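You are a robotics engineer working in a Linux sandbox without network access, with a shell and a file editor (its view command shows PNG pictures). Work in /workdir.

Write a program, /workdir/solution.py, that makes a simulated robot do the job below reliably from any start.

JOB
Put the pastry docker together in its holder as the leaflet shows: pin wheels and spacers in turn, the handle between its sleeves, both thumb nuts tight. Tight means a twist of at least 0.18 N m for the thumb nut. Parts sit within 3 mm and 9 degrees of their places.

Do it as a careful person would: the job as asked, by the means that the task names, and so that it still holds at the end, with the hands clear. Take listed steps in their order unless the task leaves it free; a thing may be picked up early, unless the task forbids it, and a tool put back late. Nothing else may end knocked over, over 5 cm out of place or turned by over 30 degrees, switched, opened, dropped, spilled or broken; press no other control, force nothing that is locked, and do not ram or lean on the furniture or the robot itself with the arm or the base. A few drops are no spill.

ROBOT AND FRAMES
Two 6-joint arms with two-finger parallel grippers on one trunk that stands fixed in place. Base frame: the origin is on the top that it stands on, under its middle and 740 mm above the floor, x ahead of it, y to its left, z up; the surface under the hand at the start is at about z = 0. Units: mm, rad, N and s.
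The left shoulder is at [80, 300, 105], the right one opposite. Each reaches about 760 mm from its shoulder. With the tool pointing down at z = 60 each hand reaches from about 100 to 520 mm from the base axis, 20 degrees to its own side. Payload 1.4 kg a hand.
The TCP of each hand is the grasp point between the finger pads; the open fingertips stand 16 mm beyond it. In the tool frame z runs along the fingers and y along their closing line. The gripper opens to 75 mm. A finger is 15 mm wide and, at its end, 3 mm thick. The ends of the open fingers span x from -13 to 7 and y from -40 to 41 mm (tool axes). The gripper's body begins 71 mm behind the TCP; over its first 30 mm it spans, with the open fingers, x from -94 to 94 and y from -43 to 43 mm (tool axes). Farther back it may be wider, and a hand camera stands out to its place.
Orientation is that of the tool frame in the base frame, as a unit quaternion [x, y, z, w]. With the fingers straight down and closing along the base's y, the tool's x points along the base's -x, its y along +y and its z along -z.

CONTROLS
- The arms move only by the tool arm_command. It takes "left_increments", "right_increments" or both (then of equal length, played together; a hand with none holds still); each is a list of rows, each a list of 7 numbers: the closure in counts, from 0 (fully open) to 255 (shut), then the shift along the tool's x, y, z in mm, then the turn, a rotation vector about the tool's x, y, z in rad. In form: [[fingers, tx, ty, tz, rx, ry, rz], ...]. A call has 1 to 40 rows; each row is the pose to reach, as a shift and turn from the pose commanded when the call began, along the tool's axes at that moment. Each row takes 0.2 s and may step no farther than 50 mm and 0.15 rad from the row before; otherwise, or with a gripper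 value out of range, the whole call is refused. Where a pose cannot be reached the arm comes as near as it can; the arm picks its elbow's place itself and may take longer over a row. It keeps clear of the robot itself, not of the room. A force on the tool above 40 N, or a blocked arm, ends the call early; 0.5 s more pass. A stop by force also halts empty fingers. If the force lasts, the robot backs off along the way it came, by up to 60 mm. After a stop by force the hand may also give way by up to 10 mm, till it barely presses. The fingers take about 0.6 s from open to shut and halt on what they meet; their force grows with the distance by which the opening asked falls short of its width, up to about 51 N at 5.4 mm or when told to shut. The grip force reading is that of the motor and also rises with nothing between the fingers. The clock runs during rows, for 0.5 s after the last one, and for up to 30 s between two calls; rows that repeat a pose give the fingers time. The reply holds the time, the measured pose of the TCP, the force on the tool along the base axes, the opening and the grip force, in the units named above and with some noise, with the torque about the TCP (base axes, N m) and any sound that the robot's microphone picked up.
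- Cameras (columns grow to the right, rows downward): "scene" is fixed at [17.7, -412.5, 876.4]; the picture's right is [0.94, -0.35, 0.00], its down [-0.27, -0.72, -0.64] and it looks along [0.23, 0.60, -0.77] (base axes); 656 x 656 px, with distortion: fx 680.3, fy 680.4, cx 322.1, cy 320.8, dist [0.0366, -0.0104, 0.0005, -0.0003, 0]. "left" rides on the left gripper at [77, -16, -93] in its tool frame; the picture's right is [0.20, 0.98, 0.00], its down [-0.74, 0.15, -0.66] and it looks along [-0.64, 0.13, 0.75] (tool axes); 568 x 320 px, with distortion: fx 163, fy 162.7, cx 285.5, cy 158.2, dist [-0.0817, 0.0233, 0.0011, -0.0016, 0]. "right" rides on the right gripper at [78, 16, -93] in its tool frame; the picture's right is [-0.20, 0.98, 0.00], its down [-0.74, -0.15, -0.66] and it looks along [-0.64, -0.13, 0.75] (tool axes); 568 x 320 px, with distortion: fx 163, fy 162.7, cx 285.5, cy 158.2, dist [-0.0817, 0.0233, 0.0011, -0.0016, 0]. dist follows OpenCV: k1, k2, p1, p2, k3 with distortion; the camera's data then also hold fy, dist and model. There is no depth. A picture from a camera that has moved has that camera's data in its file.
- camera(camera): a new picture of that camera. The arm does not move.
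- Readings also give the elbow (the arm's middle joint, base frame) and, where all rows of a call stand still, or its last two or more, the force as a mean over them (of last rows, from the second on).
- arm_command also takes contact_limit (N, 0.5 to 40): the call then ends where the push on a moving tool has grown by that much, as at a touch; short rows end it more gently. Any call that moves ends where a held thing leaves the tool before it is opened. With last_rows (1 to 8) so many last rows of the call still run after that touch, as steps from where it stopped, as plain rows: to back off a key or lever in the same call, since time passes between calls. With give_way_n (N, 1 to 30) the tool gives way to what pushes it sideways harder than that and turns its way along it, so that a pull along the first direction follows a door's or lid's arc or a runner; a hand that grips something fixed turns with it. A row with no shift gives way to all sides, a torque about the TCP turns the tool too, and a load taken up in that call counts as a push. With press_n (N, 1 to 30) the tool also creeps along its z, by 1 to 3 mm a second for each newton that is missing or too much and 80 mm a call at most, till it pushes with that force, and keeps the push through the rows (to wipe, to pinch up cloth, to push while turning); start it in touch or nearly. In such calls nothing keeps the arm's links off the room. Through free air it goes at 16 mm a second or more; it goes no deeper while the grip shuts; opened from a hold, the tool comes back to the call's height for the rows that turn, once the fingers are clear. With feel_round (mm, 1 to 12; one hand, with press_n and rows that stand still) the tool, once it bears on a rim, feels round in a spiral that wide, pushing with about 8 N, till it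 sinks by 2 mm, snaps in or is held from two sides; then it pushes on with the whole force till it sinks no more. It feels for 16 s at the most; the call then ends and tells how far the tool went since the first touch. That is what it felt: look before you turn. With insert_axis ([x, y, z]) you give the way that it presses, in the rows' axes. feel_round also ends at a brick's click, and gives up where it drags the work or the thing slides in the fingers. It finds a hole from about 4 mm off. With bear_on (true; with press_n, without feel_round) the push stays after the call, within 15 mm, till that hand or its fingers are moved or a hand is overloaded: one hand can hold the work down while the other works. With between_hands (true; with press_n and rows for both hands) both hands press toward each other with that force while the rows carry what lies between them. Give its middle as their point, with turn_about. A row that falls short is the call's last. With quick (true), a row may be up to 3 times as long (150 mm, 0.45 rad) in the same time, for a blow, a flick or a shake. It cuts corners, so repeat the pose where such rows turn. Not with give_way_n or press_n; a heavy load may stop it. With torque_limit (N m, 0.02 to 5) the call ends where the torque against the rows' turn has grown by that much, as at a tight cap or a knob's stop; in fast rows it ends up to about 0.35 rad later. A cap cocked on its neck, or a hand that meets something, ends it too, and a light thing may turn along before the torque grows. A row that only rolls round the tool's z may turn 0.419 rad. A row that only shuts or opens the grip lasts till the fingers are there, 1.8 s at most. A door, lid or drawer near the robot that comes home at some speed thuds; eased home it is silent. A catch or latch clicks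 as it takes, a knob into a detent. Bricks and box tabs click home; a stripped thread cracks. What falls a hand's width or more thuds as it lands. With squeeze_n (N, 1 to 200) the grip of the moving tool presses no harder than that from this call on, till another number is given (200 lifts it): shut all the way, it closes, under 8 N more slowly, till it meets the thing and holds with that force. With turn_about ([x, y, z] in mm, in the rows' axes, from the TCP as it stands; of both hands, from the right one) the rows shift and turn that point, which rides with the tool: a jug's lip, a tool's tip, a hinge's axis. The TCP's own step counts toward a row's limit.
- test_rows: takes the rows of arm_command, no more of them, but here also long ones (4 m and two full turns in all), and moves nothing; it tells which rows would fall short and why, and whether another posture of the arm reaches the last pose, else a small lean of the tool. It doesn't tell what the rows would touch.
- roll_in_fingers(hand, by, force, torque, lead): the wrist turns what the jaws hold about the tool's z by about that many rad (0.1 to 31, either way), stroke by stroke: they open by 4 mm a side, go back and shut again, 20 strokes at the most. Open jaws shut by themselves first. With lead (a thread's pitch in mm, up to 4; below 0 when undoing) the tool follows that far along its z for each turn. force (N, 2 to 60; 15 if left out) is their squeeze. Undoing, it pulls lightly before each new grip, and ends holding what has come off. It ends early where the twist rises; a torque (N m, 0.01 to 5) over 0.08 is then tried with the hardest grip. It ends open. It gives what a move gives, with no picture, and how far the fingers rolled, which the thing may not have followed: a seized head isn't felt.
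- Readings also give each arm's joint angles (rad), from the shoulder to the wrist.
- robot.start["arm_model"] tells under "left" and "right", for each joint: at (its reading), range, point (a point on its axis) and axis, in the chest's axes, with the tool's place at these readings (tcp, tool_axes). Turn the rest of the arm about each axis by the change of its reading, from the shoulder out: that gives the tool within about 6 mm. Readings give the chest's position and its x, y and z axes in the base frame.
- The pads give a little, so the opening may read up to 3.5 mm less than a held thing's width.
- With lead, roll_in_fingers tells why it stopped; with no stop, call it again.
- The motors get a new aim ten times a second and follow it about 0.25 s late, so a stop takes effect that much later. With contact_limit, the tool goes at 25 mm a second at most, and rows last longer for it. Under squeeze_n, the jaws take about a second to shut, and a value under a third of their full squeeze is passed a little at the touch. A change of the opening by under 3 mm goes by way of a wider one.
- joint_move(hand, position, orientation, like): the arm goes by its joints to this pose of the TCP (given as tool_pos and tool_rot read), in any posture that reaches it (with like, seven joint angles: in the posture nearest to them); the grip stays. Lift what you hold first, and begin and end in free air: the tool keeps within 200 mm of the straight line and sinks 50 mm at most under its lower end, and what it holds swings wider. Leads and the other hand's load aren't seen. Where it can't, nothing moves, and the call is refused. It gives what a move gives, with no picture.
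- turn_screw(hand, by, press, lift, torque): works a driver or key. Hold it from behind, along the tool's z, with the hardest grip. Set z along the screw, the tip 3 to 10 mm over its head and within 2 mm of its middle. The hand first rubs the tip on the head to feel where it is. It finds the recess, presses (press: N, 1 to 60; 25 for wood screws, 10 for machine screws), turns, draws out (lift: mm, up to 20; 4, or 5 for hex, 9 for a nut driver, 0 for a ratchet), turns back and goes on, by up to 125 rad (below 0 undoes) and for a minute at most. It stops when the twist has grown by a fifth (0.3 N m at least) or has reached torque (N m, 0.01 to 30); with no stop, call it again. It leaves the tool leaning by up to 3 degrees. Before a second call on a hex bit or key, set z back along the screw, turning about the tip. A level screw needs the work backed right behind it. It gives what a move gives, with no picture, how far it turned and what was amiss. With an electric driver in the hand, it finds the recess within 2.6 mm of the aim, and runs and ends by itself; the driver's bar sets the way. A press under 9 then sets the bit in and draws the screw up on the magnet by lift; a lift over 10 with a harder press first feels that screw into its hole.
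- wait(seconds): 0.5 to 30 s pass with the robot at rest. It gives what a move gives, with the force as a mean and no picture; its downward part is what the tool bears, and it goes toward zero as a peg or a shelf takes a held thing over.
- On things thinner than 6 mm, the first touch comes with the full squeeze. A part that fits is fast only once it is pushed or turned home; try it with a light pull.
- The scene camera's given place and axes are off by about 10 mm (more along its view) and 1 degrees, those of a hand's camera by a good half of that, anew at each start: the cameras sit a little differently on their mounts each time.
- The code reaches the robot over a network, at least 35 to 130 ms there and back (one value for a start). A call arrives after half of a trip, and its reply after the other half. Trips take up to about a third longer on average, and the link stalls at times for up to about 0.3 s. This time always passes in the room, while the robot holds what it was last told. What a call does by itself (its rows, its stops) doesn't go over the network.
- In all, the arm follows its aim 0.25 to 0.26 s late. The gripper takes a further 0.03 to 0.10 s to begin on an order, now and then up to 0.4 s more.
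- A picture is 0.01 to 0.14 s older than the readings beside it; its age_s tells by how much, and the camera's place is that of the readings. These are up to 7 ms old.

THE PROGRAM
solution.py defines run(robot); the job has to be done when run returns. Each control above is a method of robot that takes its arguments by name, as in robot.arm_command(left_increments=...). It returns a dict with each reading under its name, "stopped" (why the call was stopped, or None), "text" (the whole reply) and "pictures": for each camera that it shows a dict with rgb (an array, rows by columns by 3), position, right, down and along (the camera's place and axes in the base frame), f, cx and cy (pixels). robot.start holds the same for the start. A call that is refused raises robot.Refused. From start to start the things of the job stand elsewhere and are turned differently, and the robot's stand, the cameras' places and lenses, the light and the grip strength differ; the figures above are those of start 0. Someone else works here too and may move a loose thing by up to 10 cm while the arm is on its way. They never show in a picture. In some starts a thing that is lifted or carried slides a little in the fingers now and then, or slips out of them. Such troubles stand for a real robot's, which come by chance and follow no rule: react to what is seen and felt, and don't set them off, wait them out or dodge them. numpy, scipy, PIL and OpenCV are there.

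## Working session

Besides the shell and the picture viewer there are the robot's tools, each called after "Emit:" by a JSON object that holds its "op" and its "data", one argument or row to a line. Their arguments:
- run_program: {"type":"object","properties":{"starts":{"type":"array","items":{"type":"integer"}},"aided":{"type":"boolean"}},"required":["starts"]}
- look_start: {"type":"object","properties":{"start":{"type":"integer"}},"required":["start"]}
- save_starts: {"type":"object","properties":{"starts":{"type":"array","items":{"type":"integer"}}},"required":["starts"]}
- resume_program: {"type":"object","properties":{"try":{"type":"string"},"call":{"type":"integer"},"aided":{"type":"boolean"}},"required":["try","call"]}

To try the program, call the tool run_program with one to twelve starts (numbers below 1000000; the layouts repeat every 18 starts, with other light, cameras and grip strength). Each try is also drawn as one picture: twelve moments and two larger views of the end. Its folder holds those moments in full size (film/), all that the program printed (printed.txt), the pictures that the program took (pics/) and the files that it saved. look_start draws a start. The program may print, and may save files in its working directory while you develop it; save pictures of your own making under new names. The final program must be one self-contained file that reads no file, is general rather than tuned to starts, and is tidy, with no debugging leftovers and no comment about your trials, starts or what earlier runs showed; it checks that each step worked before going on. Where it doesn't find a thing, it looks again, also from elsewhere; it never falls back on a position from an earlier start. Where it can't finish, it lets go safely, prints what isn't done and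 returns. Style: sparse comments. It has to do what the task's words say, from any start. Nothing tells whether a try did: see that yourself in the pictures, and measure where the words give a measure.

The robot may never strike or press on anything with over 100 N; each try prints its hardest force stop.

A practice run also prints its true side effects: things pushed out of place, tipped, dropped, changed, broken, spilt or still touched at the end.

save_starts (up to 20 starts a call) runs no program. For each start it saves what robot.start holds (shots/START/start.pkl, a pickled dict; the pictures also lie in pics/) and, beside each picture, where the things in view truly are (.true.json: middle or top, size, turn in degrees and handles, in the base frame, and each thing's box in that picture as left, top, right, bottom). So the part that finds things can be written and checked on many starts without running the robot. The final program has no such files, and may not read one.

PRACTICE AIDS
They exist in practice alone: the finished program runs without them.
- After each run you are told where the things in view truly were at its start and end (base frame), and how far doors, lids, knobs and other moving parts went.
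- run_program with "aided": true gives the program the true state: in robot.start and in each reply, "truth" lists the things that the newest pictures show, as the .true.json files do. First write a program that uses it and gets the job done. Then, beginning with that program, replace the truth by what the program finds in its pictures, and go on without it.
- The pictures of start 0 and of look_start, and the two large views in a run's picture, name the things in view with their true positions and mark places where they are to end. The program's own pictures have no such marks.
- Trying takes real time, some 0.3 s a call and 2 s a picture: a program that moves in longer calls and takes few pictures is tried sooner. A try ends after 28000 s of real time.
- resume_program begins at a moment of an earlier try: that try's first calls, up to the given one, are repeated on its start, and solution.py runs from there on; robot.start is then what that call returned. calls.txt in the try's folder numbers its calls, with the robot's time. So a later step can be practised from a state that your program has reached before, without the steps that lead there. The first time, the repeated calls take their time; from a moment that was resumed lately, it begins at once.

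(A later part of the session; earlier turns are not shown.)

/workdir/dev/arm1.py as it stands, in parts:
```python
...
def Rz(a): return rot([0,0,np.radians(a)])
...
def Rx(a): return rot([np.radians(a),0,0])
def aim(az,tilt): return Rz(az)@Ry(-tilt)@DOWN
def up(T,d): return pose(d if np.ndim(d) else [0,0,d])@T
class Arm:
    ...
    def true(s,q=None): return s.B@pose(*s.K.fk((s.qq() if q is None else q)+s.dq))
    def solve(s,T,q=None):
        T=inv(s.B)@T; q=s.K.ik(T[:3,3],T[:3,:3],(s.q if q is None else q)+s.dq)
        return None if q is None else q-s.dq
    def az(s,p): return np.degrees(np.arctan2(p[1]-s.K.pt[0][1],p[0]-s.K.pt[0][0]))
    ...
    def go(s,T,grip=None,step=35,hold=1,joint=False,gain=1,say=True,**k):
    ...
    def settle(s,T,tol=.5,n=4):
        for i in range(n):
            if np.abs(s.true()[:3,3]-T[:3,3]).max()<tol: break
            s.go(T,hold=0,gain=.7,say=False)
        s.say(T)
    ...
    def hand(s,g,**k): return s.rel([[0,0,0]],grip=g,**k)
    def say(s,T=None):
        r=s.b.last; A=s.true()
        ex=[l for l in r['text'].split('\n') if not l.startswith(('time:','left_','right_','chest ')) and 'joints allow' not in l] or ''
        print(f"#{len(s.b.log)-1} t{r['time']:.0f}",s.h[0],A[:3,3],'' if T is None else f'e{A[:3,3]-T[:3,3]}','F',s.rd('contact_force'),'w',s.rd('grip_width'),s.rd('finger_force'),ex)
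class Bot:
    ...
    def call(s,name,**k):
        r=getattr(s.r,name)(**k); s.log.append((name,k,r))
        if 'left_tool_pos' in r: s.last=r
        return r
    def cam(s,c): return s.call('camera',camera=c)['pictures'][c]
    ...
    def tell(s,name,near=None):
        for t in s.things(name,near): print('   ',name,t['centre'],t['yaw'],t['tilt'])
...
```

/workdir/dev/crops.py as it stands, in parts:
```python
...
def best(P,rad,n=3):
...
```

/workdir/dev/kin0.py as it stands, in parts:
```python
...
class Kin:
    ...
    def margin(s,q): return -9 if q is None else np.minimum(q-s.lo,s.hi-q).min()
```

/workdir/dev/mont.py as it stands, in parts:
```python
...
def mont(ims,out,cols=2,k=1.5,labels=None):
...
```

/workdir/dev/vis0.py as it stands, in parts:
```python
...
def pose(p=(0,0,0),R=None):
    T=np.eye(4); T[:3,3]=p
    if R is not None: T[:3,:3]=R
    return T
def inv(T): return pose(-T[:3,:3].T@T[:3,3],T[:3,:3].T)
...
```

View /workdir/v/a.png

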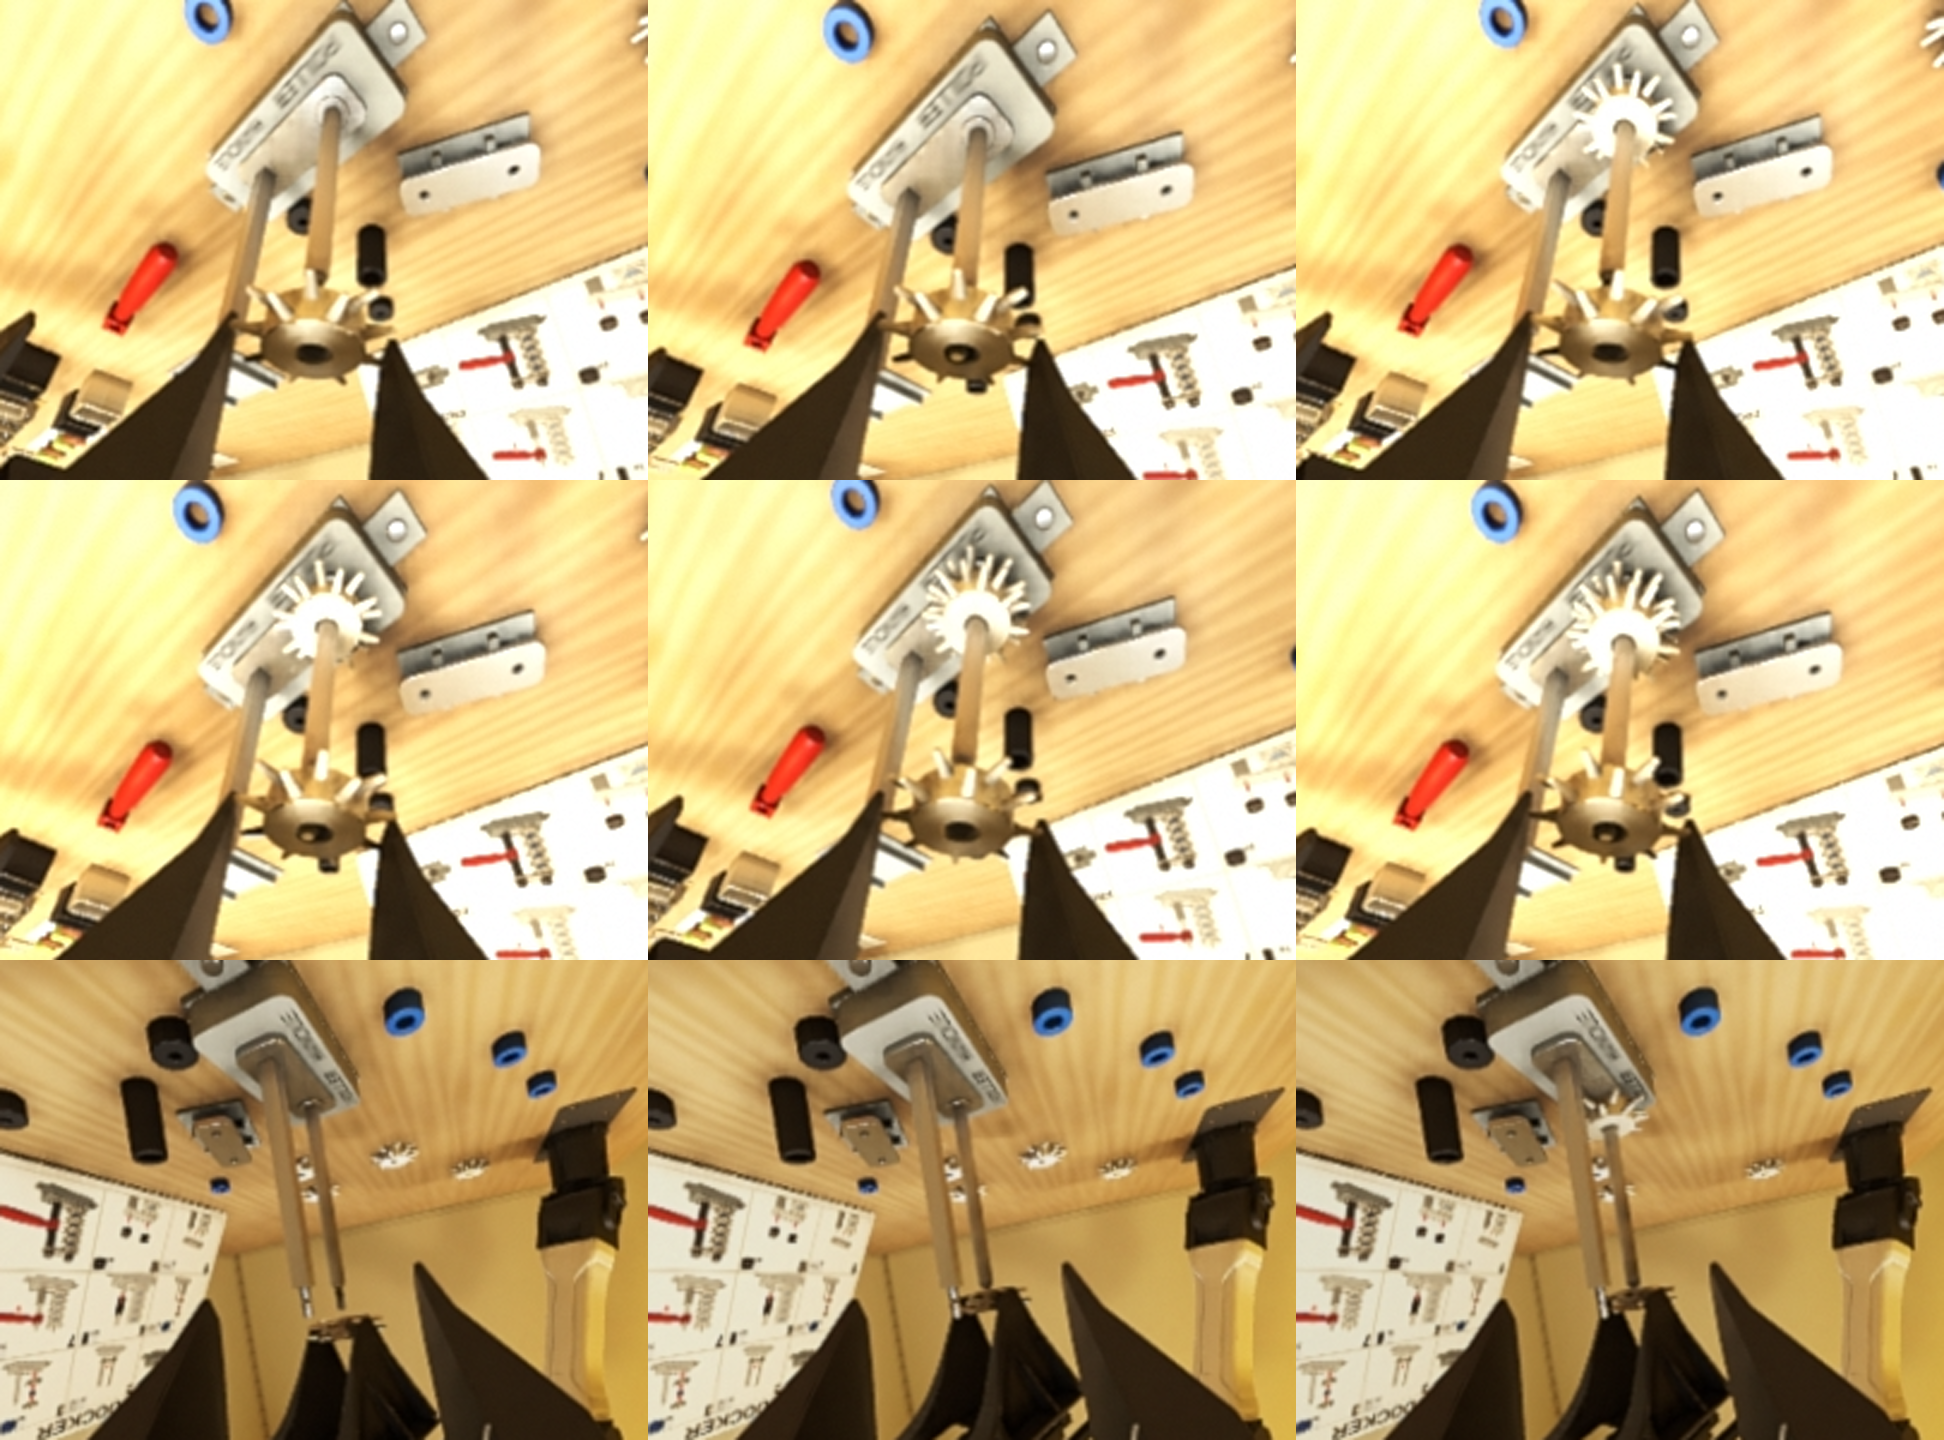

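```bash
cd /workdir/dev; cat > e6.py <<'E'
import sys; sys.path.insert(0,'/workdir/dev')
from arm1 import *
A=np.array([280.9,-58,0])
def pick(b,L,P,tilt=20,z=2,az=None,g=0):
    T=pose([*P,z],aim(L.az(P) if az is None else az,tilt))@pose([-3,0,-15])
    L.go(up(T,70),grip=g,joint=True,say=False); L.go(up(T,8),say=False); L.settle(up(T,8),.8,2); L.go(T,say=False); L.settle(T,.8,2); L.hand(255)
    rel=inv(L.true())@pose([*P,0],Rz(L.az(P) if az is None else az)); L.go(up(T,100),say=False); return rel
def sleeve(b,R,P,off):
    rel=pick(b,R,P,z=22,g=90); at=lambda z:pose(A+[*off,z],Rz(R.az(A)))@inv(rel)
    R.go(pose([280,-150,210],aim(40,20)),joint=True,say=False)
    R.go(at(178),joint=True); R.go(at(169),say=False); R.settle(at(169)); b.cam('left'); b.cam('right'); b.tell('long sleeve',A)
    R.go(at(151),step=4); R.settle(at(151)); b.cam('left'); b.cam('right');b.tell('long sleeve',A); b.tell('docker frame')
    R.hand(120); b.cam('right'); b.tell('long sleeve',A); b.call('wait',seconds=2); R.say(); b.cam('right'); b.tell('long sleeve',A)
    R.go(at(178),say=False); R.go(pose([280,-150,210],aim(40,20)),joint=True,say=False)
@main
def run(b):
    L,R=b.L,b.R
    L.go(pose([200,60,165],aim(-55,55)),joint=True,grip=0)
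    sleeve(b,R,[379,-50],[1.5,0])
    H0=pose([286,-310.2,0],Rz(94.8)); H1=pose(A,Rz(-90)); best=[]
    for flip in(0,180):
        for t in range(-30,31,10):
            for l in range(-20,21,10):
                G=pose([45,0,12.4],Rx(l)@aim(flip,t))@pose([-2,0,-7])
                m=min(R.K.margin(R.solve(T@G,R.K.q0)) for T in(H0,up(H0,60),up(H1,175),up(H1,75)))
                best.append((m-.002*abs(l),flip,t,l,G))
    best.sort(key=lambda x:-x[0]); print([x[:4] for x in best[:6]]); G=best[0][4]; T=H0@G
    R.go(up(T,70),grip=90,joint=True,say=False); R.go(up(T,8),say=False); R.settle(up(T,8),.8,2); R.go(T,say=False); R.settle(T,.8,2); R.hand(255); b.cam('right'); b.tell('docker handle')
    G=inv(H0)@R.true(); R.go(up(T,100)); b.cam('right'); b.tell('docker handle'); at=lambda z:up(H1,z)@G
    R.go(up(at(180),[0,-80,0]),joint=True); R.go(at(178)); R.go(at(169),say=False); R.settle(at(169)); b.cam('left'); b.cam('right'); b.tell('docker handle')
E
cp e6.py ../solution.py
```

```text
(no output)
```

Emit:
{"op": "resume_program", "data": {
  "try": "010_start12",
  "call": 124,
  "aided": true
}}

```text
start 12: the program ran to its end; ended at 201 s after 41 calls; force stops 0; side effects: dock handle is still touched; picture: runs/012_start12/film.png
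truly, at the start (base frame, mm): docker frame middle [437.0, -329.0, 24.0], turned -180.0 degrees; pin wheel middle [263.0, 105.0, 7.0], turned 105.0 degrees; spacer ring middle [152.0, 52.0, 6.0], turned 36.0 degrees; pin wheel middle [263.0, 195.0, 7.0], turned 113.0 degrees; spacer ring middle [212.0, -23.0, 6.0], turned -69.0 degrees; pin wheel middle [183.0, 323.0, 7.0], turned 122.0 degrees; spacer ring middle [122.0, 122.0, 6.0], turned 68.0 degrees; pin wheel middle [378.0, 257.0, 7.0], turned 82.0 degrees; spacer ring middle [452.0, 134.0, 6.0], turned 170.0 degrees; pin wheel middle [361.0, 157.0, 7.0], turned -180.0 degrees; long sleeve middle [379.0, -50.0, 24.0], turned 80.0 degrees; long sleeve middle [460.0, -166.0, 24.0], turned 17.0 degrees; docker handle middle [281.0, -251.0, 12.0], turned 95.0 degrees; cheek plate middle [372.0, 32.0, 16.0], turned -110.0 degrees; thumb nut middle [450.0, -94.0, 7.0], turned 72.0 degrees; thumb nut middle [328.0, -75.0, 7.0], turned 128.0 degrees
truly, at the end (base frame, mm): docker frame middle [281.0, -30.0, 86.0], turned -90.0 degrees; pin wheel middle [263.0, 107.0, 7.0], turned 104.0 degrees; spacer ring middle [152.0, 52.0, 6.0], turned 36.0 degrees; pin wheel middle [262.0, 195.0, 7.0], turned 113.0 degrees; spacer ring middle [212.0, -23.0, 6.0], turned -69.0 degrees; pin wheel middle [183.0, 323.0, 7.0], turned 122.0 degrees; spacer ring middle [122.0, 122.0, 6.0], turned 68.0 degrees; pin wheel middle [378.0, 257.0, 7.0], turned 82.0 degrees; spacer ring middle [452.0, 134.0, 6.0], turned 170.0 degrees; pin wheel middle [361.0, 156.0, 7.0], turned -180.0 degrees; long sleeve middle [282.0, -58.0, 51.0], turned 92.0 degrees; long sleeve middle [460.0, -166.0, 24.0], turned 17.0 degrees; docker handle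 middle [280.0, -117.0, 182.0], turned -90.0 degrees; cheek plate middle [372.0, 32.0, 16.0], turned -110.0 degrees; thumb nut middle [450.0, -94.0, 7.0], turned 72.0 degrees; thumb nut middle [328.0, -75.0, 7.0], turned 128.0 degrees
#1 t146 l [199.4  60.  166.2] e[-0.6  0.   1.2] F [-0.3  0.2 -0.2] w 74.6 0.1 
#5 t152 r [377.2 -51.7  45.3] e[ 0.  -0.3  0.2] F [2.3 1.5 0.6] w 48.8 0.1 
#6 t153 r [376.9 -52.   37.8] e[-0.3 -0.6  0.6] F [ 0.6 -0.1  0.9] w 48.8 0.0 
#7 t154 r [376.8 -52.5  37.3]  F [-1.  -0.8  2.2] w 22.0 49.9 
#10 t160 r [278.8 -60.1 214.7] e[-1.9  0.7 -0.6] F [-0.9 -0.6 -0.9] w 22.0 50.2 
#11 t161 r [281.1 -60.9 206.5] e[ 0.4 -0.   0.2] F [1.6 1.5 1.2] w 22.0 50.0 
    long sleeve [282.0, -59.0, 193.0] 89.0 0
#14 t163 r [281.3 -61.9 187.7] e[ 0.7 -1.1 -0.6] F [2.2 1.7 2.4] w 22.0 49.9 
#15 t164 r [280.6 -60.4 188.5] e[-0.1  0.4  0.2] F [-2.  -2.1 -2. ] w 22.0 50.2 
    long sleeve [283.0, -59.0, 175.0] 89.0 1
    docker frame [281.0, -30.0, 86.0] -90.0 0
#18 t166 r [280.6 -60.6 188.5]  F [ 0.4 -0.3 -0.3] w 40.0 0.0 ['heard: thud']
    long sleeve [282.0, -58.0, 51.0] 92.0 0
#20 t168 r [280.6 -60.6 188.5]  F [-0.5 -0.1  0.5] w 40.0 0.0 
    long sleeve [282.0, -58.0, 51.0] 92.0 0
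[(np.float64(0.14315155067988308), 180, 10, 10), (np.float64(0.14194687800686315), 180, 20, 10), (np.float64(0.13294804441495534), 180, 30, 0), (np.float64(0.12580112496384643), 180, 20, 0), (np.float64(0.09043085018255481), 0, -30, 0), (np.float64(0.08596918573199354), 180, 30, 10)]
#27 t183 r [ 282.7 -266.5   26.9] e[-0.8 -0.5 -0.6] F [ 0.3 -0.1 -1.4] w 49.1 0.1 
#28 t184 r [ 284.2 -265.6   19.6] e[0.7 0.4 0.1] F [-0.4  1.2  0.9] w 49.1 0.0 
#29 t185 r [ 284.2 -265.8   19.5]  F [0.9 0.8 4.1] w 21.8 50.4 
    docker handle [281.0, -251.0, 12.0] 95.0 0
#31 t186 r [ 283.6 -266.4  118.1] e[ 0.  -0.4 -1.4] F [ 0.   0.9 -1.1] w 21.8 49.6 
    docker handle [280.0, -251.0, 110.0] 95.0 0
#33 t195 r [ 277.9 -181.1  200.1] e[-1.   1.3  0.6] F [-0.8 -1.5 -2.3] w 21.8 50.2 
#34 t196 r [ 276.5 -101.6  198.2] e[-2.5  0.8  0.7] F [-0.4 -0.2  0.1] w 21.8 49.4 
#39 t201 r [ 279.3 -102.5  188.8] e[ 0.3 -0.1  0.3] F [-1.4 -1.2 -3.1] w 21.8 50.3 
    docker handle [280.0, -117.0, 182.0] -90.0 1
```

```bash
cd /workdir/dev; tail -2 ../runs/012_start12/calls.txt; cat > e7.py <<'E'
import sys; sys.path.insert(0,'/workdir/dev')
from arm1 import *
A=np.array([280.9,-58,0])
@main
def run(b):
    L,R=b.L,b.R
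    T0=up(R.true(),[.5,0,-169.5]); 
    for off in([0,0],[1,0],[2,0],[0,1],[0,2],[-1.5,0],[0,-1.5]):
        at=lambda z:up(T0,[*off,z]); print('OFF',off)
        R.go(at(153),step=4,say=False); R.settle(at(153),.4)
        R.go(at(138),step=2,contact_limit=8); b.cam('right'); b.tell('docker handle'); b.tell('docker frame')
        R.go(at(154),step=4,say=False)
    at=lambda z:up(T0,[0,0,z])
    R.settle(at(153),.4); R.go(at(72),step=5,contact_limit=10); b.cam('right'); b.cam('left'); b.tell('docker handle'); b.tell('docker frame')
E
cp e7.py ../solution.py
```

```text
164 200.9 s camera
165 201.0 s camera
```

Emit:
{"op": "resume_program", "data": {
  "try": "012_start12",
  "call": 163,
  "aided": true
}}

```text
start 12: the program ran to its end; ended at 265 s after 57 calls; force stops 0; side effects: dock handle is still touched; dock frame is still touched; picture: runs/013_start12/film.png
truly, at the start (base frame, mm): docker frame middle [437.0, -329.0, 24.0], turned -180.0 degrees; pin wheel middle [263.0, 105.0, 7.0], turned 105.0 degrees; spacer ring middle [152.0, 52.0, 6.0], turned 36.0 degrees; pin wheel middle [263.0, 195.0, 7.0], turned 113.0 degrees; spacer ring middle [212.0, -23.0, 6.0], turned -69.0 degrees; pin wheel middle [183.0, 323.0, 7.0], turned 122.0 degrees; spacer ring middle [122.0, 122.0, 6.0], turned 68.0 degrees; pin wheel middle [378.0, 257.0, 7.0], turned 82.0 degrees; spacer ring middle [452.0, 134.0, 6.0], turned 170.0 degrees; pin wheel middle [361.0, 157.0, 7.0], turned -180.0 degrees; long sleeve middle [379.0, -50.0, 24.0], turned 80.0 degrees; long sleeve middle [460.0, -166.0, 24.0], turned 17.0 degrees; docker handle middle [281.0, -251.0, 12.0], turned 95.0 degrees; cheek plate middle [372.0, 32.0, 16.0], turned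 -110.0 degrees; thumb nut middle [450.0, -94.0, 7.0], turned 72.0 degrees; thumb nut middle [328.0, -75.0, 7.0], turned 128.0 degrees
truly, at the end (base frame, mm): docker frame middle [281.0, -30.0, 86.0], turned -90.0 degrees; pin wheel middle [263.0, 107.0, 7.0], turned 104.0 degrees; spacer ring middle [152.0, 52.0, 6.0], turned 36.0 degrees; pin wheel middle [262.0, 195.0, 7.0], turned 113.0 degrees; spacer ring middle [212.0, -23.0, 6.0], turned -69.0 degrees; pin wheel middle [183.0, 323.0, 7.0], turned 122.0 degrees; spacer ring middle [122.0, 122.0, 6.0], turned 68.0 degrees; pin wheel middle [378.0, 257.0, 7.0], turned 82.0 degrees; spacer ring middle [452.0, 134.0, 6.0], turned 170.0 degrees; pin wheel middle [361.0, 156.0, 7.0], turned -180.0 degrees; long sleeve middle [281.0, -59.0, 51.0], turned 91.0 degrees; long sleeve middle [460.0, -166.0, 24.0], turned 17.0 degrees; docker handle middle [281.0, -117.0, 98.0], turned -90.0 degrees; cheek plate middle [372.0, 32.0, 16.0], turned -110.0 degrees; thumb nut middle [450.0, -94.0, 7.0], turned 72.0 degrees; thumb nut middle [328.0, -75.0, 7.0], turned 128.0 degrees
OFF [0, 0]
#5 t205 r [ 279.3 -101.1  171.9] e[ 0.2  0.5 -0.3] F [-0.2 -0.2  0.1] w 22.0 50.1 
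#6 t207 r [ 280.1 -101.5  156.8] e[ 1.   0.1 -0.4] F [2.2 1.6 2. ] w 22.0 49.6 
    docker handle [281.0, -117.0, 150.0] -90.0 1
    docker frame [281.0, -30.0, 86.0] -90.0 0
OFF [1, 0]
#11 t212 r [ 279.9 -101.7  172.4] e[-0.2 -0.1  0.2] F [1.1 1.5 0.5] w 22.0 49.7 
#12 t215 r [ 280.1 -102.   157. ] e[-0.  -0.4 -0.2] F [1.2 1.5 0. ] w 22.0 50.3 
    docker handle [281.0, -117.0, 150.0] -90.0 1
    docker frame [281.0, -30.0, 86.0] -90.0 0
OFF [2, 0]
#15 t218 r [ 280.8 -101.8  172.6] e[-0.3 -0.2  0.3] F [0.1 0.2 0.5] w 22.0 50.3 
#16 t220 r [ 281.7 -102.6  158.1] e[ 0.6 -1.   0.9] F [-0.4  0.4  1.1] w 22.0 49.9 
    docker handle [282.0, -118.0, 151.0] -90.0 1
    docker frame [281.0, -30.0, 86.0] -90.0 0
OFF [0, 1]
#23 t226 r [ 278.6 -100.3  172.5] e[-0.6  0.3  0.3] F [-0.9 -1.7 -1.2] w 22.0 50.3 
#24 t229 r [ 279.8 -101.   156.8] e[ 0.6 -0.4 -0.4] F [1.3 1.7 1.4] w 22.0 50.5 
    docker handle [281.0, -117.0, 150.0] -90.0 1
    docker frame [281.0, -30.0, 86.0] -90.0 0
OFF [0, 2]
#31 t235 r [278.3 -99.6 171.9] e[-0.8  0.  -0.3] F [2.5 1.6 0.3] w 22.0 49.8 
#32 t238 r [ 280.1 -101.3  156.8] e[ 1.  -1.7 -0.4] F [1.4 2.  1.5] w 22.0 50.2 
    docker handle [281.0, -117.0, 150.0] -90.0 1
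    docker frame [281.0, -30.0, 86.0] -90.0 0
OFF [-1.5, 0]
#39 t244 r [ 277.8 -101.5  172.2] e[ 0.2  0.1 -0. ] F [0.8 1.5 0.5] w 22.0 49.9 
#40 t247 r [ 278.3 -102.1  156.2] e[ 0.6 -0.5 -1. ] F [2.4 1.5 1.3] w 22.0 49.8 
    docker handle [279.0, -118.0, 149.0] -90.0 1
    docker frame [281.0, -30.0, 86.0] -90.0 1
OFF [0, -1.5]
#47 t253 r [ 278.7 -102.5  172.5] e[-0.4  0.6  0.3] F [ 0.  -0.3  0.7] w 22.0 50.0 
#48 t256 r [ 280.5 -102.4  156.4] e[ 1.4  0.7 -0.9] F [0.9 1.  1.7] w 22.0 50.1 
    docker handle [281.0, -117.0, 149.0] -90.0 1
    docker frame [281.0, -30.0, 86.0] -90.0 0
#54 t261 r [ 279.2 -101.6  173.7] e[0.1 0.  1.5] F [2.  2.1 1.6] w 22.0 49.8 
#55 t265 r [ 280.2 -101.7  104.7] e[ 1.  -0.1 13.4] F [-0.3 -1.7 -1.8] w 22.0 50.2 ["stopped in row 16 (right hand): the force on the tool changed by as much as was asked; the commanded pose now lies on the row's line, as far along as the tool got"]
    docker handle [281.0, -117.0, 98.0] -90.0 1
    docker frame [281.0, -30.0, 86.0] -90.0 0
```

```bash
cd /workdir; python3 - <<'E'
import cv2,sys,glob
sys.path.insert(0,'dev')
from mont import mont
key=lambda f:int(f.split('/')[-1].split('_')[0])
b=[cv2.imread(f) for f in sorted(glob.glob('runs/013_start12/pics/*.png'),key=key)]
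c=[cv2.imread(f) for f in sorted(glob.glob('runs/012_start12/pics/*.png'),key=key)]
mont([b[0],b[-2],b[-1],c[-1],c[0],c[1]],'v/a.png',2,1.7)
E
```

```text
(no output)
```

View /workdir/v/a.png

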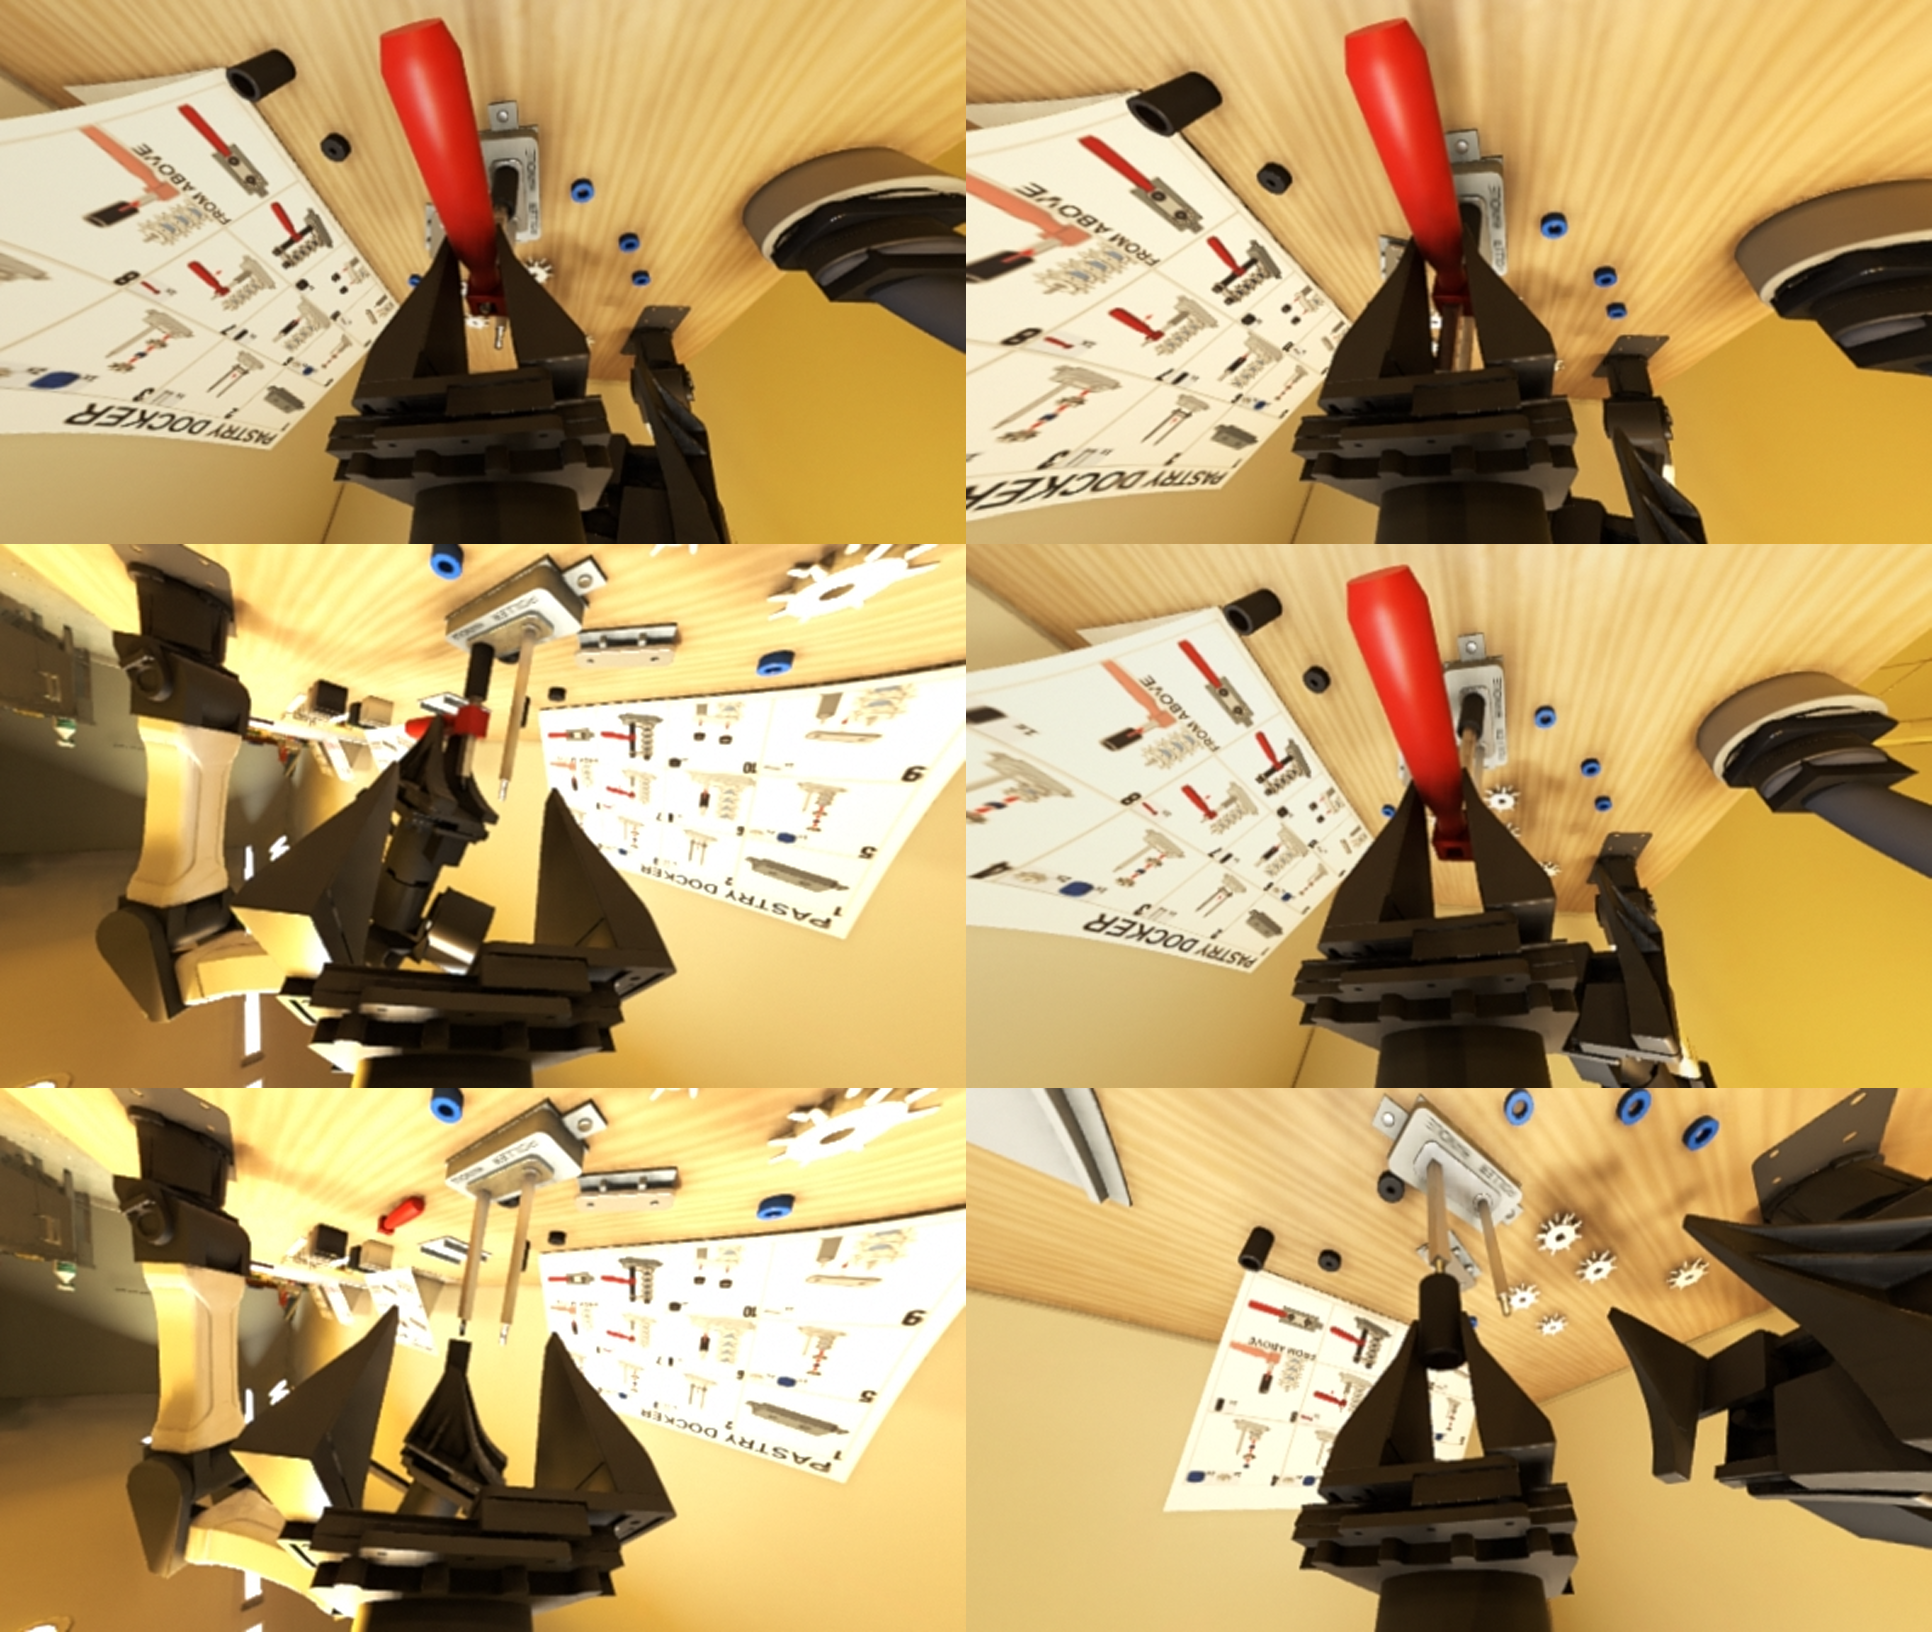

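```bash
cd /workdir/dev; tail -2 ../runs/013_start12/calls.txt; cat > e8.py <<'E'
import sys; sys.path.insert(0,'/workdir/dev')
from arm1 import *
A=np.array([280.9,-58,0])
def pick(b,L,P,tilt=20,z=2,az=None,g=0):
    T=pose([*P,z],aim(L.az(P) if az is None else az,tilt))@pose([-3,0,-15])
    L.go(up(T,70),grip=g,joint=True,say=False); L.go(up(T,8),say=False); L.settle(up(T,8),.8,2); L.go(T,say=False); L.settle(T,.8,2); L.hand(255)
    rel=inv(L.true())@pose([*P,0],Rz(L.az(P) if az is None else az)); L.go(up(T,100),say=False); return rel
def sleeve(b,R,P,off):
    rel=pick(b,R,P,z=30,g=90); at=lambda z:pose(A+[*off,z],Rz(R.az(A)))@inv(rel)
    R.go(pose([330,-200,210],aim(30,20)),joint=True,say=False)
    R.go(at(178),joint=True); R.go(at(169),say=False); R.settle(at(169)); b.cam('right'); b.tell('long sleeve',A)
    R.go(at(101),step=4,contact_limit=10); b.cam('right');b.tell('long sleeve',A); b.tell('docker frame')
    R.hand(120); b.cam('right'); b.tell('long sleeve',A)
    R.go(at(178),say=False); R.go(pose([280,-150,210],aim(40,20)),joint=True,say=False)
@main
def run(b):
    L,R=b.L,b.R
    R.hand(100); b.cam('right'); b.tell('docker handle'); b.call('wait',seconds=2); b.cam('right'); b.tell('docker handle'); R.rel([[0,0,40],[0,0,80],[0,0,100]])
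    L.go(pose([200,200,150],aim(-40,20)),joint=True)
    sleeve(b,R,[460,-166],[2,0])
    R.go(pose([250,-250,150],aim(20,20)),joint=True)
    H0=pose([372.1,32,13],Rz(-110.5)); H1=pose([280.9,-30,0],Rz(-90)); best=[]
    for flip in(0,180):
        for t in range(-30,31,5):
                G=pose([0,0,2.5],aim(flip,t))@pose([-2,0,-8])
                m=min(L.K.margin(L.solve(T@G,L.K.q0)) for T in(H0,up(H0,60),up(H1,178),up(H1,149)))
                best.append((m-.002*abs(t),flip,t,G))
    best.sort(key=lambda x:-x[0]); print([x[:3] for x in best[:6]]); G=best[0][3]; T=H0@G
    L.go(up(T,70),grip=60,joint=True,say=False); L.go(up(T,12),say=False); L.settle(up(T,12),.8,2); L.go(T,say=False); L.settle(T,.8,2); L.hand(255); b.cam('left'); b.tell('cheek plate')
    G=inv(H0)@L.true(); L.go(up(T,80)); b.cam('left'); b.tell('cheek plate'); at=lambda z:up(H1,z)@G
    L.go(up(at(178),[0,100,0]),joint=True); L.go(at(178)); L.go(at(168),say=False); L.settle(at(168)); b.cam('left'); b.tell('cheek plate')
    R.go(pose([215,-130,165],aim(55,55)),joint=True,grip=0); b.cam('right')
E
cp e8.py ../solution.py
```

```text
219 264.9 s camera
220 265.1 s camera
```

Emit:
{"op": "resume_program", "data": {
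  "try": "013_start12",
  "call": 218,
  "aided": true
}}

```text
start 12: the program ran to its end; ended at 328 s after 47 calls; force stops 0; side effects: dock cheek is still touched; picture: runs/014_start12/film.png
truly, at the start (base frame, mm): docker frame middle [437.0, -329.0, 24.0], turned -180.0 degrees; pin wheel middle [263.0, 105.0, 7.0], turned 105.0 degrees; spacer ring middle [152.0, 52.0, 6.0], turned 36.0 degrees; pin wheel middle [263.0, 195.0, 7.0], turned 113.0 degrees; spacer ring middle [212.0, -23.0, 6.0], turned -69.0 degrees; pin wheel middle [183.0, 323.0, 7.0], turned 122.0 degrees; spacer ring middle [122.0, 122.0, 6.0], turned 68.0 degrees; pin wheel middle [378.0, 257.0, 7.0], turned 82.0 degrees; spacer ring middle [452.0, 134.0, 6.0], turned 170.0 degrees; pin wheel middle [361.0, 157.0, 7.0], turned -180.0 degrees; long sleeve middle [379.0, -50.0, 24.0], turned 80.0 degrees; long sleeve middle [460.0, -166.0, 24.0], turned 17.0 degrees; docker handle middle [281.0, -251.0, 12.0], turned 95.0 degrees; cheek plate middle [372.0, 32.0, 16.0], turned -110.0 degrees; thumb nut middle [450.0, -94.0, 7.0], turned 72.0 degrees; thumb nut middle [328.0, -75.0, 7.0], turned 128.0 degrees
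truly, at the end (base frame, mm): docker frame middle [281.0, -30.0, 86.0], turned -90.0 degrees; pin wheel middle [263.0, 107.0, 7.0], turned 104.0 degrees; spacer ring middle [152.0, 52.0, 6.0], turned 36.0 degrees; pin wheel middle [262.0, 195.0, 7.0], turned 113.0 degrees; spacer ring middle [212.0, -23.0, 6.0], turned -69.0 degrees; pin wheel middle [183.0, 323.0, 7.0], turned 122.0 degrees; spacer ring middle [122.0, 122.0, 6.0], turned 68.0 degrees; pin wheel middle [378.0, 257.0, 7.0], turned 82.0 degrees; spacer ring middle [452.0, 134.0, 6.0], turned 170.0 degrees; pin wheel middle [361.0, 156.0, 7.0], turned -180.0 degrees; long sleeve middle [281.0, -59.0, 51.0], turned 92.0 degrees; long sleeve middle [281.0, -59.0, 125.0], turned 47.0 degrees; docker handle middle [281.0, -117.0, 85.0], turned -90.0 degrees; cheek plate middle [283.0, -30.0, 171.0], turned -90.0 degrees; thumb nut middle [450.0, -94.0, 7.0], turned 72.0 degrees; thumb nut middle [328.0, -75.0, 7.0], turned 128.0 degrees
#1 t266 r [ 279.2 -102.4  104. ]  F [-1.3 -1.6 -1.2] w 46.0 0.1 
    docker handle [281.0, -117.0, 85.0] -90.0 3
    docker handle [281.0, -117.0, 85.0] -90.0 3
#5 t270 r [ 280.9 -102.8  202.4]  F [-0.5 -0.6 -2. ] w 46.0 0.1 
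#6 t272 l [199.1 198.7 150. ] e[-0.9 -1.3  0. ] F [-1.9  0.6 -2.7] w 74.6 0.1 
#10 t279 r [ 457.5 -167.2   52.7] e[-0.3 -0.5 -0.4] F [3.5 1.9 0. ] w 48.9 0.1 
#12 t281 r [ 457.4 -166.2   45. ] e[-0.4  0.6 -0.1] F [0.7 0.8 0.6] w 48.9 0.1 
#13 t283 r [ 457.3 -165.7   45.2]  F [2.8 1.  2.5] w 21.9 49.7 
#16 t289 r [278.4 -58.6 223.6] e[-2.1  0.5  0.4] F [-1.5 -2.1 -3.2] w 21.9 50.5 
#19 t292 r [280.6 -58.8 214.6] e[0.2 0.2 0.4] F [2.  1.5 1.4] w 21.9 50.1 
    long sleeve [281.0, -59.0, 51.0] 92.0 0
    long sleeve [282.0, -57.0, 193.0] 46.0 0
#21 t296 r [279.8 -59.9 147.3] e[-0.6 -0.8  1.1] F [1.5 1.8 1.4] w 21.9 49.5 
    long sleeve [281.0, -59.0, 51.0] 92.0 0
    long sleeve [282.0, -58.0, 125.0] 47.0 0
    docker frame [281.0, -30.0, 86.0] -90.0 0
#23 t297 r [280.4 -59.8 147.1]  F [-1.6 -1.6 -1.4] w 39.9 0.0 
    long sleeve [281.0, -59.0, 51.0] 92.0 0
    long sleeve [281.0, -59.0, 125.0] 47.0 1
#27 t303 r [ 247.9 -249.8  149.2] e[-2.1  0.2 -0.8] F [2.  0.2 1.5] w 39.9 0.0 
[(np.float64(0.35585205402189596), 0, 30), (np.float64(0.25197852099806634), 0, 25), (np.float64(0.14397145732678343), 0, 20), (np.float64(0.027881970149706198), 0, 15), (np.float64(-0.10568354678051504), 0, 10), (np.float64(-0.3016361897470128), 0, 5)]
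#30 t311 l [372.2  33.6  34.9] e[-0.7 -0.6 -0.5] F [-0.1  0.2 -1.6] w 57.8 0.0 
#33 t313 l [373.   34.9  22.1] e[ 0.1  0.8 -1.3] F [-5.6  3.1 -0.1] w 57.8 0.1 
#34 t315 l [373.2  34.5  22.6]  F [-3.4  1.  -0.2] w 29.1 50.3 
    cheek plate [374.0, 31.0, 16.0] -110.0 0
#36 t316 l [371.   33.4 100.4] e[-1.9 -0.7 -3.1] F [-0.1  1.4 -1.8] w 29.1 50.1 
    cheek plate [373.0, 32.0, 93.0] -110.0 0
#38 t319 l [283.8  74.8 190.3] e[2.7 2.1 2.6] F [ 1.5 -0.4 -1.2] w 29.1 49.8 
#39 t320 l [280.2 -25.8 189.6] e[-0.9  1.5  1.9] F [-2.7  3.  -3.5] w 29.1 49.7 
#44 t325 l [281.6 -28.6 179. ] e[ 0.5 -1.4  1.4] F [-4.3  3.9 -4.6] w 29.1 50.0 
    cheek plate [283.0, -30.0, 171.0] -90.0 0
#46 t328 r [ 217.4 -128.7  165.4] e[2.4 1.3 0.4] F [ 1.  -0.2  1.5] w 74.7 0.0
```

```bash
cd /workdir/dev; tail -2 ../runs/014_start12/calls.txt; cat > e9.py <<'E'
import sys; sys.path.insert(0,'/workdir/dev')
from arm1 import *
@main
def run(b):
    L,R=b.L,b.R
    T0=up(L.true(),[-2,0,-168.5]); 
    for off in([2,0],[0,0],[-2,0],[0,2],[0,-2],[3.5,0]):
        at=lambda z:up(T0,[*off,z]); print('OFF',off)
        L.go(at(168),step=4,say=False); L.settle(at(167),.4,5); b.cam('right'); b.cam('left'); b.tell('cheek plate')
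        L.go(at(156),step=1.5,contact_limit=8); b.cam('left'); b.tell('cheek plate'); b.tell('docker frame')
        L.go(at(170),step=4,say=False)
E
cp e9.py ../solution.py
```

```text
264 328.1 s arm_command
265 328.2 s camera
```

Emit:
{"op": "resume_program", "data": {
  "try": "014_start12",
  "call": 264,
  "aided": true
}}

```text
start 12: the program ran to its end; ended at 372 s after 58 calls; force stops 0; side effects: dock cheek is still touched; picture: runs/015_start12/film.png
truly, at the start (base frame, mm): docker frame middle [437.0, -329.0, 24.0], turned -180.0 degrees; pin wheel middle [263.0, 105.0, 7.0], turned 105.0 degrees; spacer ring middle [152.0, 52.0, 6.0], turned 36.0 degrees; pin wheel middle [263.0, 195.0, 7.0], turned 113.0 degrees; spacer ring middle [212.0, -23.0, 6.0], turned -69.0 degrees; pin wheel middle [183.0, 323.0, 7.0], turned 122.0 degrees; spacer ring middle [122.0, 122.0, 6.0], turned 68.0 degrees; pin wheel middle [378.0, 257.0, 7.0], turned 82.0 degrees; spacer ring middle [452.0, 134.0, 6.0], turned 170.0 degrees; pin wheel middle [361.0, 157.0, 7.0], turned -180.0 degrees; long sleeve middle [379.0, -50.0, 24.0], turned 80.0 degrees; long sleeve middle [460.0, -166.0, 24.0], turned 17.0 degrees; docker handle middle [281.0, -251.0, 12.0], turned 95.0 degrees; cheek plate middle [372.0, 32.0, 16.0], turned -110.0 degrees; thumb nut middle [450.0, -94.0, 7.0], turned 72.0 degrees; thumb nut middle [328.0, -75.0, 7.0], turned 128.0 degrees
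truly, at the end (base frame, mm): docker frame middle [281.0, -30.0, 86.0], turned -90.0 degrees; pin wheel middle [263.0, 107.0, 7.0], turned 104.0 degrees; spacer ring middle [152.0, 52.0, 6.0], turned 36.0 degrees; pin wheel middle [262.0, 195.0, 7.0], turned 113.0 degrees; spacer ring middle [212.0, -23.0, 6.0], turned -69.0 degrees; pin wheel middle [183.0, 323.0, 7.0], turned 122.0 degrees; spacer ring middle [122.0, 122.0, 6.0], turned 68.0 degrees; pin wheel middle [378.0, 257.0, 7.0], turned 82.0 degrees; spacer ring middle [452.0, 134.0, 6.0], turned 170.0 degrees; pin wheel middle [361.0, 156.0, 7.0], turned -180.0 degrees; long sleeve middle [281.0, -58.0, 51.0], turned 91.0 degrees; long sleeve middle [281.0, -58.0, 124.0], turned 47.0 degrees; docker handle middle [282.0, -117.0, 85.0], turned -90.0 degrees; cheek plate middle [283.0, -31.0, 171.0], turned -90.0 degrees; thumb nut middle [450.0, -94.0, 7.0], turned 72.0 degrees; thumb nut middle [328.0, -75.0, 7.0], turned 128.0 degrees
ne, as far along as the tool got"]
    cheek plate [281.0, -29.0, 164.0] -90.0 0
    docker frame [281.0, -30.0, 86.0] -90.0 0
OFF [0, 0]
#17 t341 l [278.8 -29.  176.8] e[-0.2 -0.2 -0.4] F [ 1.8 -1.3  1.2] w 29.2 49.6 
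    cheek plate [280.0, -30.0, 168.0] -90.0 0
#20 t343 l [278.9 -28.4 172.1] e[-0.1  0.4  5.9] F [-0.3  1.3 -1.8] w 29.2 50.0 ["stopped in row 6 (left hand): the force on the tool changed by as much as was asked; the commanded pose now lies on the row's line, as far along as the tool got"]
    cheek plate [281.0, -29.0, 164.0] -90.0 0
    docker frame [281.0, -30.0, 86.0] -90.0 0
OFF [-2, 0]
#23 t346 l [277.  -28.6 177.4] e[-0.   0.2  0.2] F [ 0.9  0.  -0.1] w 29.2 49.9 
    cheek plate [279.0, -29.0, 169.0] -90.0 0
#26 t348 l [278.6 -28.  175.6] e[1.7 0.8 9.4] F [-3.4  1.7 -2. ] w 29.2 49.7 ["stopped in row 5 (left hand): the force on the tool changed by as much as was asked; the commanded pose now lies on the row's line, as far along as the tool got"]
    cheek plate [279.0, -29.0, 168.0] -90.0 0
    docker frame [281.0, -30.0, 86.0] -90.0 0
OFF [0, 2]
#31 t352 l [278.6 -27.2 176.9] e[-0.4 -0.4 -0.3] F [ 0.4 -1.6  0.5] w 29.2 49.8 
    cheek plate [279.0, -29.0, 169.0] -90.0 0
#34 t354 l [278.9 -27.2 175.7] e[-0.  -0.4  9.5] F [-2.9  2.8 -1.3] w 29.2 50.4 ["stopped in row 6 (left hand): the force on the tool changed by as much as was asked; the commanded pose now lies on the row's line, as far along as the tool got"]
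    cheek plate [279.0, -29.0, 168.0] -90.0 0
    docker frame [281.0, -30.0, 86.0] -90.0 0
OFF [0, -2]
#42 t361 l [279.2 -31.4 176.6] e[ 0.2 -0.6 -0.5] F [-2.5  4.6 -4.4] w 29.2 49.7 
    cheek plate [282.0, -32.0, 169.0] -90.0 0
#45 t363 l [279.5 -30.4 175.9] e[0.6 0.4 9.7] F [-0.9  0.9 -2.5] w 29.2 50.0 ["stopped in row 3 (left hand): the force on the tool changed by as much as was asked; the commanded pose now lies on the row's line, as far along as the tool got"]
    cheek plate [281.0, -31.0, 168.0] -90.0 0
    docker frame [281.0, -30.0, 86.0] -90.0 0
OFF [3.5, 0]
#53 t369 l [282.6 -28.8 177.5] e[ 0.1 -0.   0.3] F [-0.5  1.5 -2.4] w 29.2 50.1 
    cheek plate [283.0, -30.0, 169.0] -90.0 0
#56 t371 l [282.3 -29.1 175.6] e[-0.2 -0.3  9.4] F [-1.7  0.9 -2.5] w 29.2 49.5 ["stopped in row 4 (left hand): the force on the tool changed by as much as was asked; the commanded pose now lies on the row's line, as far along as the tool got"]
    cheek plate [283.0, -30.0, 168.0] -90.0 0
    docker frame [281.0, -30.0, 86.0] -90.0 0
```

```bash
cd /workdir/dev; head -8 ../runs/015_start12/printed.txt | cut -c1-150; cat > e10.py <<'E'
import sys; sys.path.insert(0,'/workdir/dev')
from arm1 import *
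@main
def run(b):
    L,R=b.L,b.R
    ax=list(map(float,L.true()[:3,:3].T@[0,0,-1]))
    L.rel([[0,0,0]]*5,press_n=3,insert_axis=ax); b.cam('left'); b.tell('cheek plate'); b.tell('docker frame')
    L.rel([[0,0,0]]*5,press_n=6,insert_axis=ax); b.cam('left'); b.tell('cheek plate'); b.tell('docker frame')
    L.rel([[0,0,0]]*5,press_n=6,insert_axis=ax,give_way_n=1); b.cam('left'); b.tell('cheek plate'); b.tell('docker frame')
    L.hand(90); b.cam('left');  b.cam('right'); b.tell('cheek plate'); b.tell('docker frame')
E
cp e10.py ../solution.py
```

```text
OFF [2, 0]
#6 t333 l [281.4 -29.  177. ] e[ 0.4 -0.2 -0.2] F [-2.1  2.4 -2.6] w 29.2 49.9 
    cheek plate [283.0, -30.0, 169.0] -90.0 0
#9 t335 l [280.5 -27.9 172.5] e[-0.5  0.9  6.3] F [ 1.8 -2.9  0.7] w 29.2 49.3 ["stopped in row 4 (left hand): the force on the tool changed by as muc
    cheek plate [281.0, -29.0, 164.0] -90.0 0
    docker frame [281.0, -30.0, 86.0] -90.0 0
OFF [0, 0]
#17 t341 l [278.8 -29.  176.8] e[-0.2 -0.2 -0.4] F [ 1.8 -1.3  1.2] w 29.2 49.6 
```

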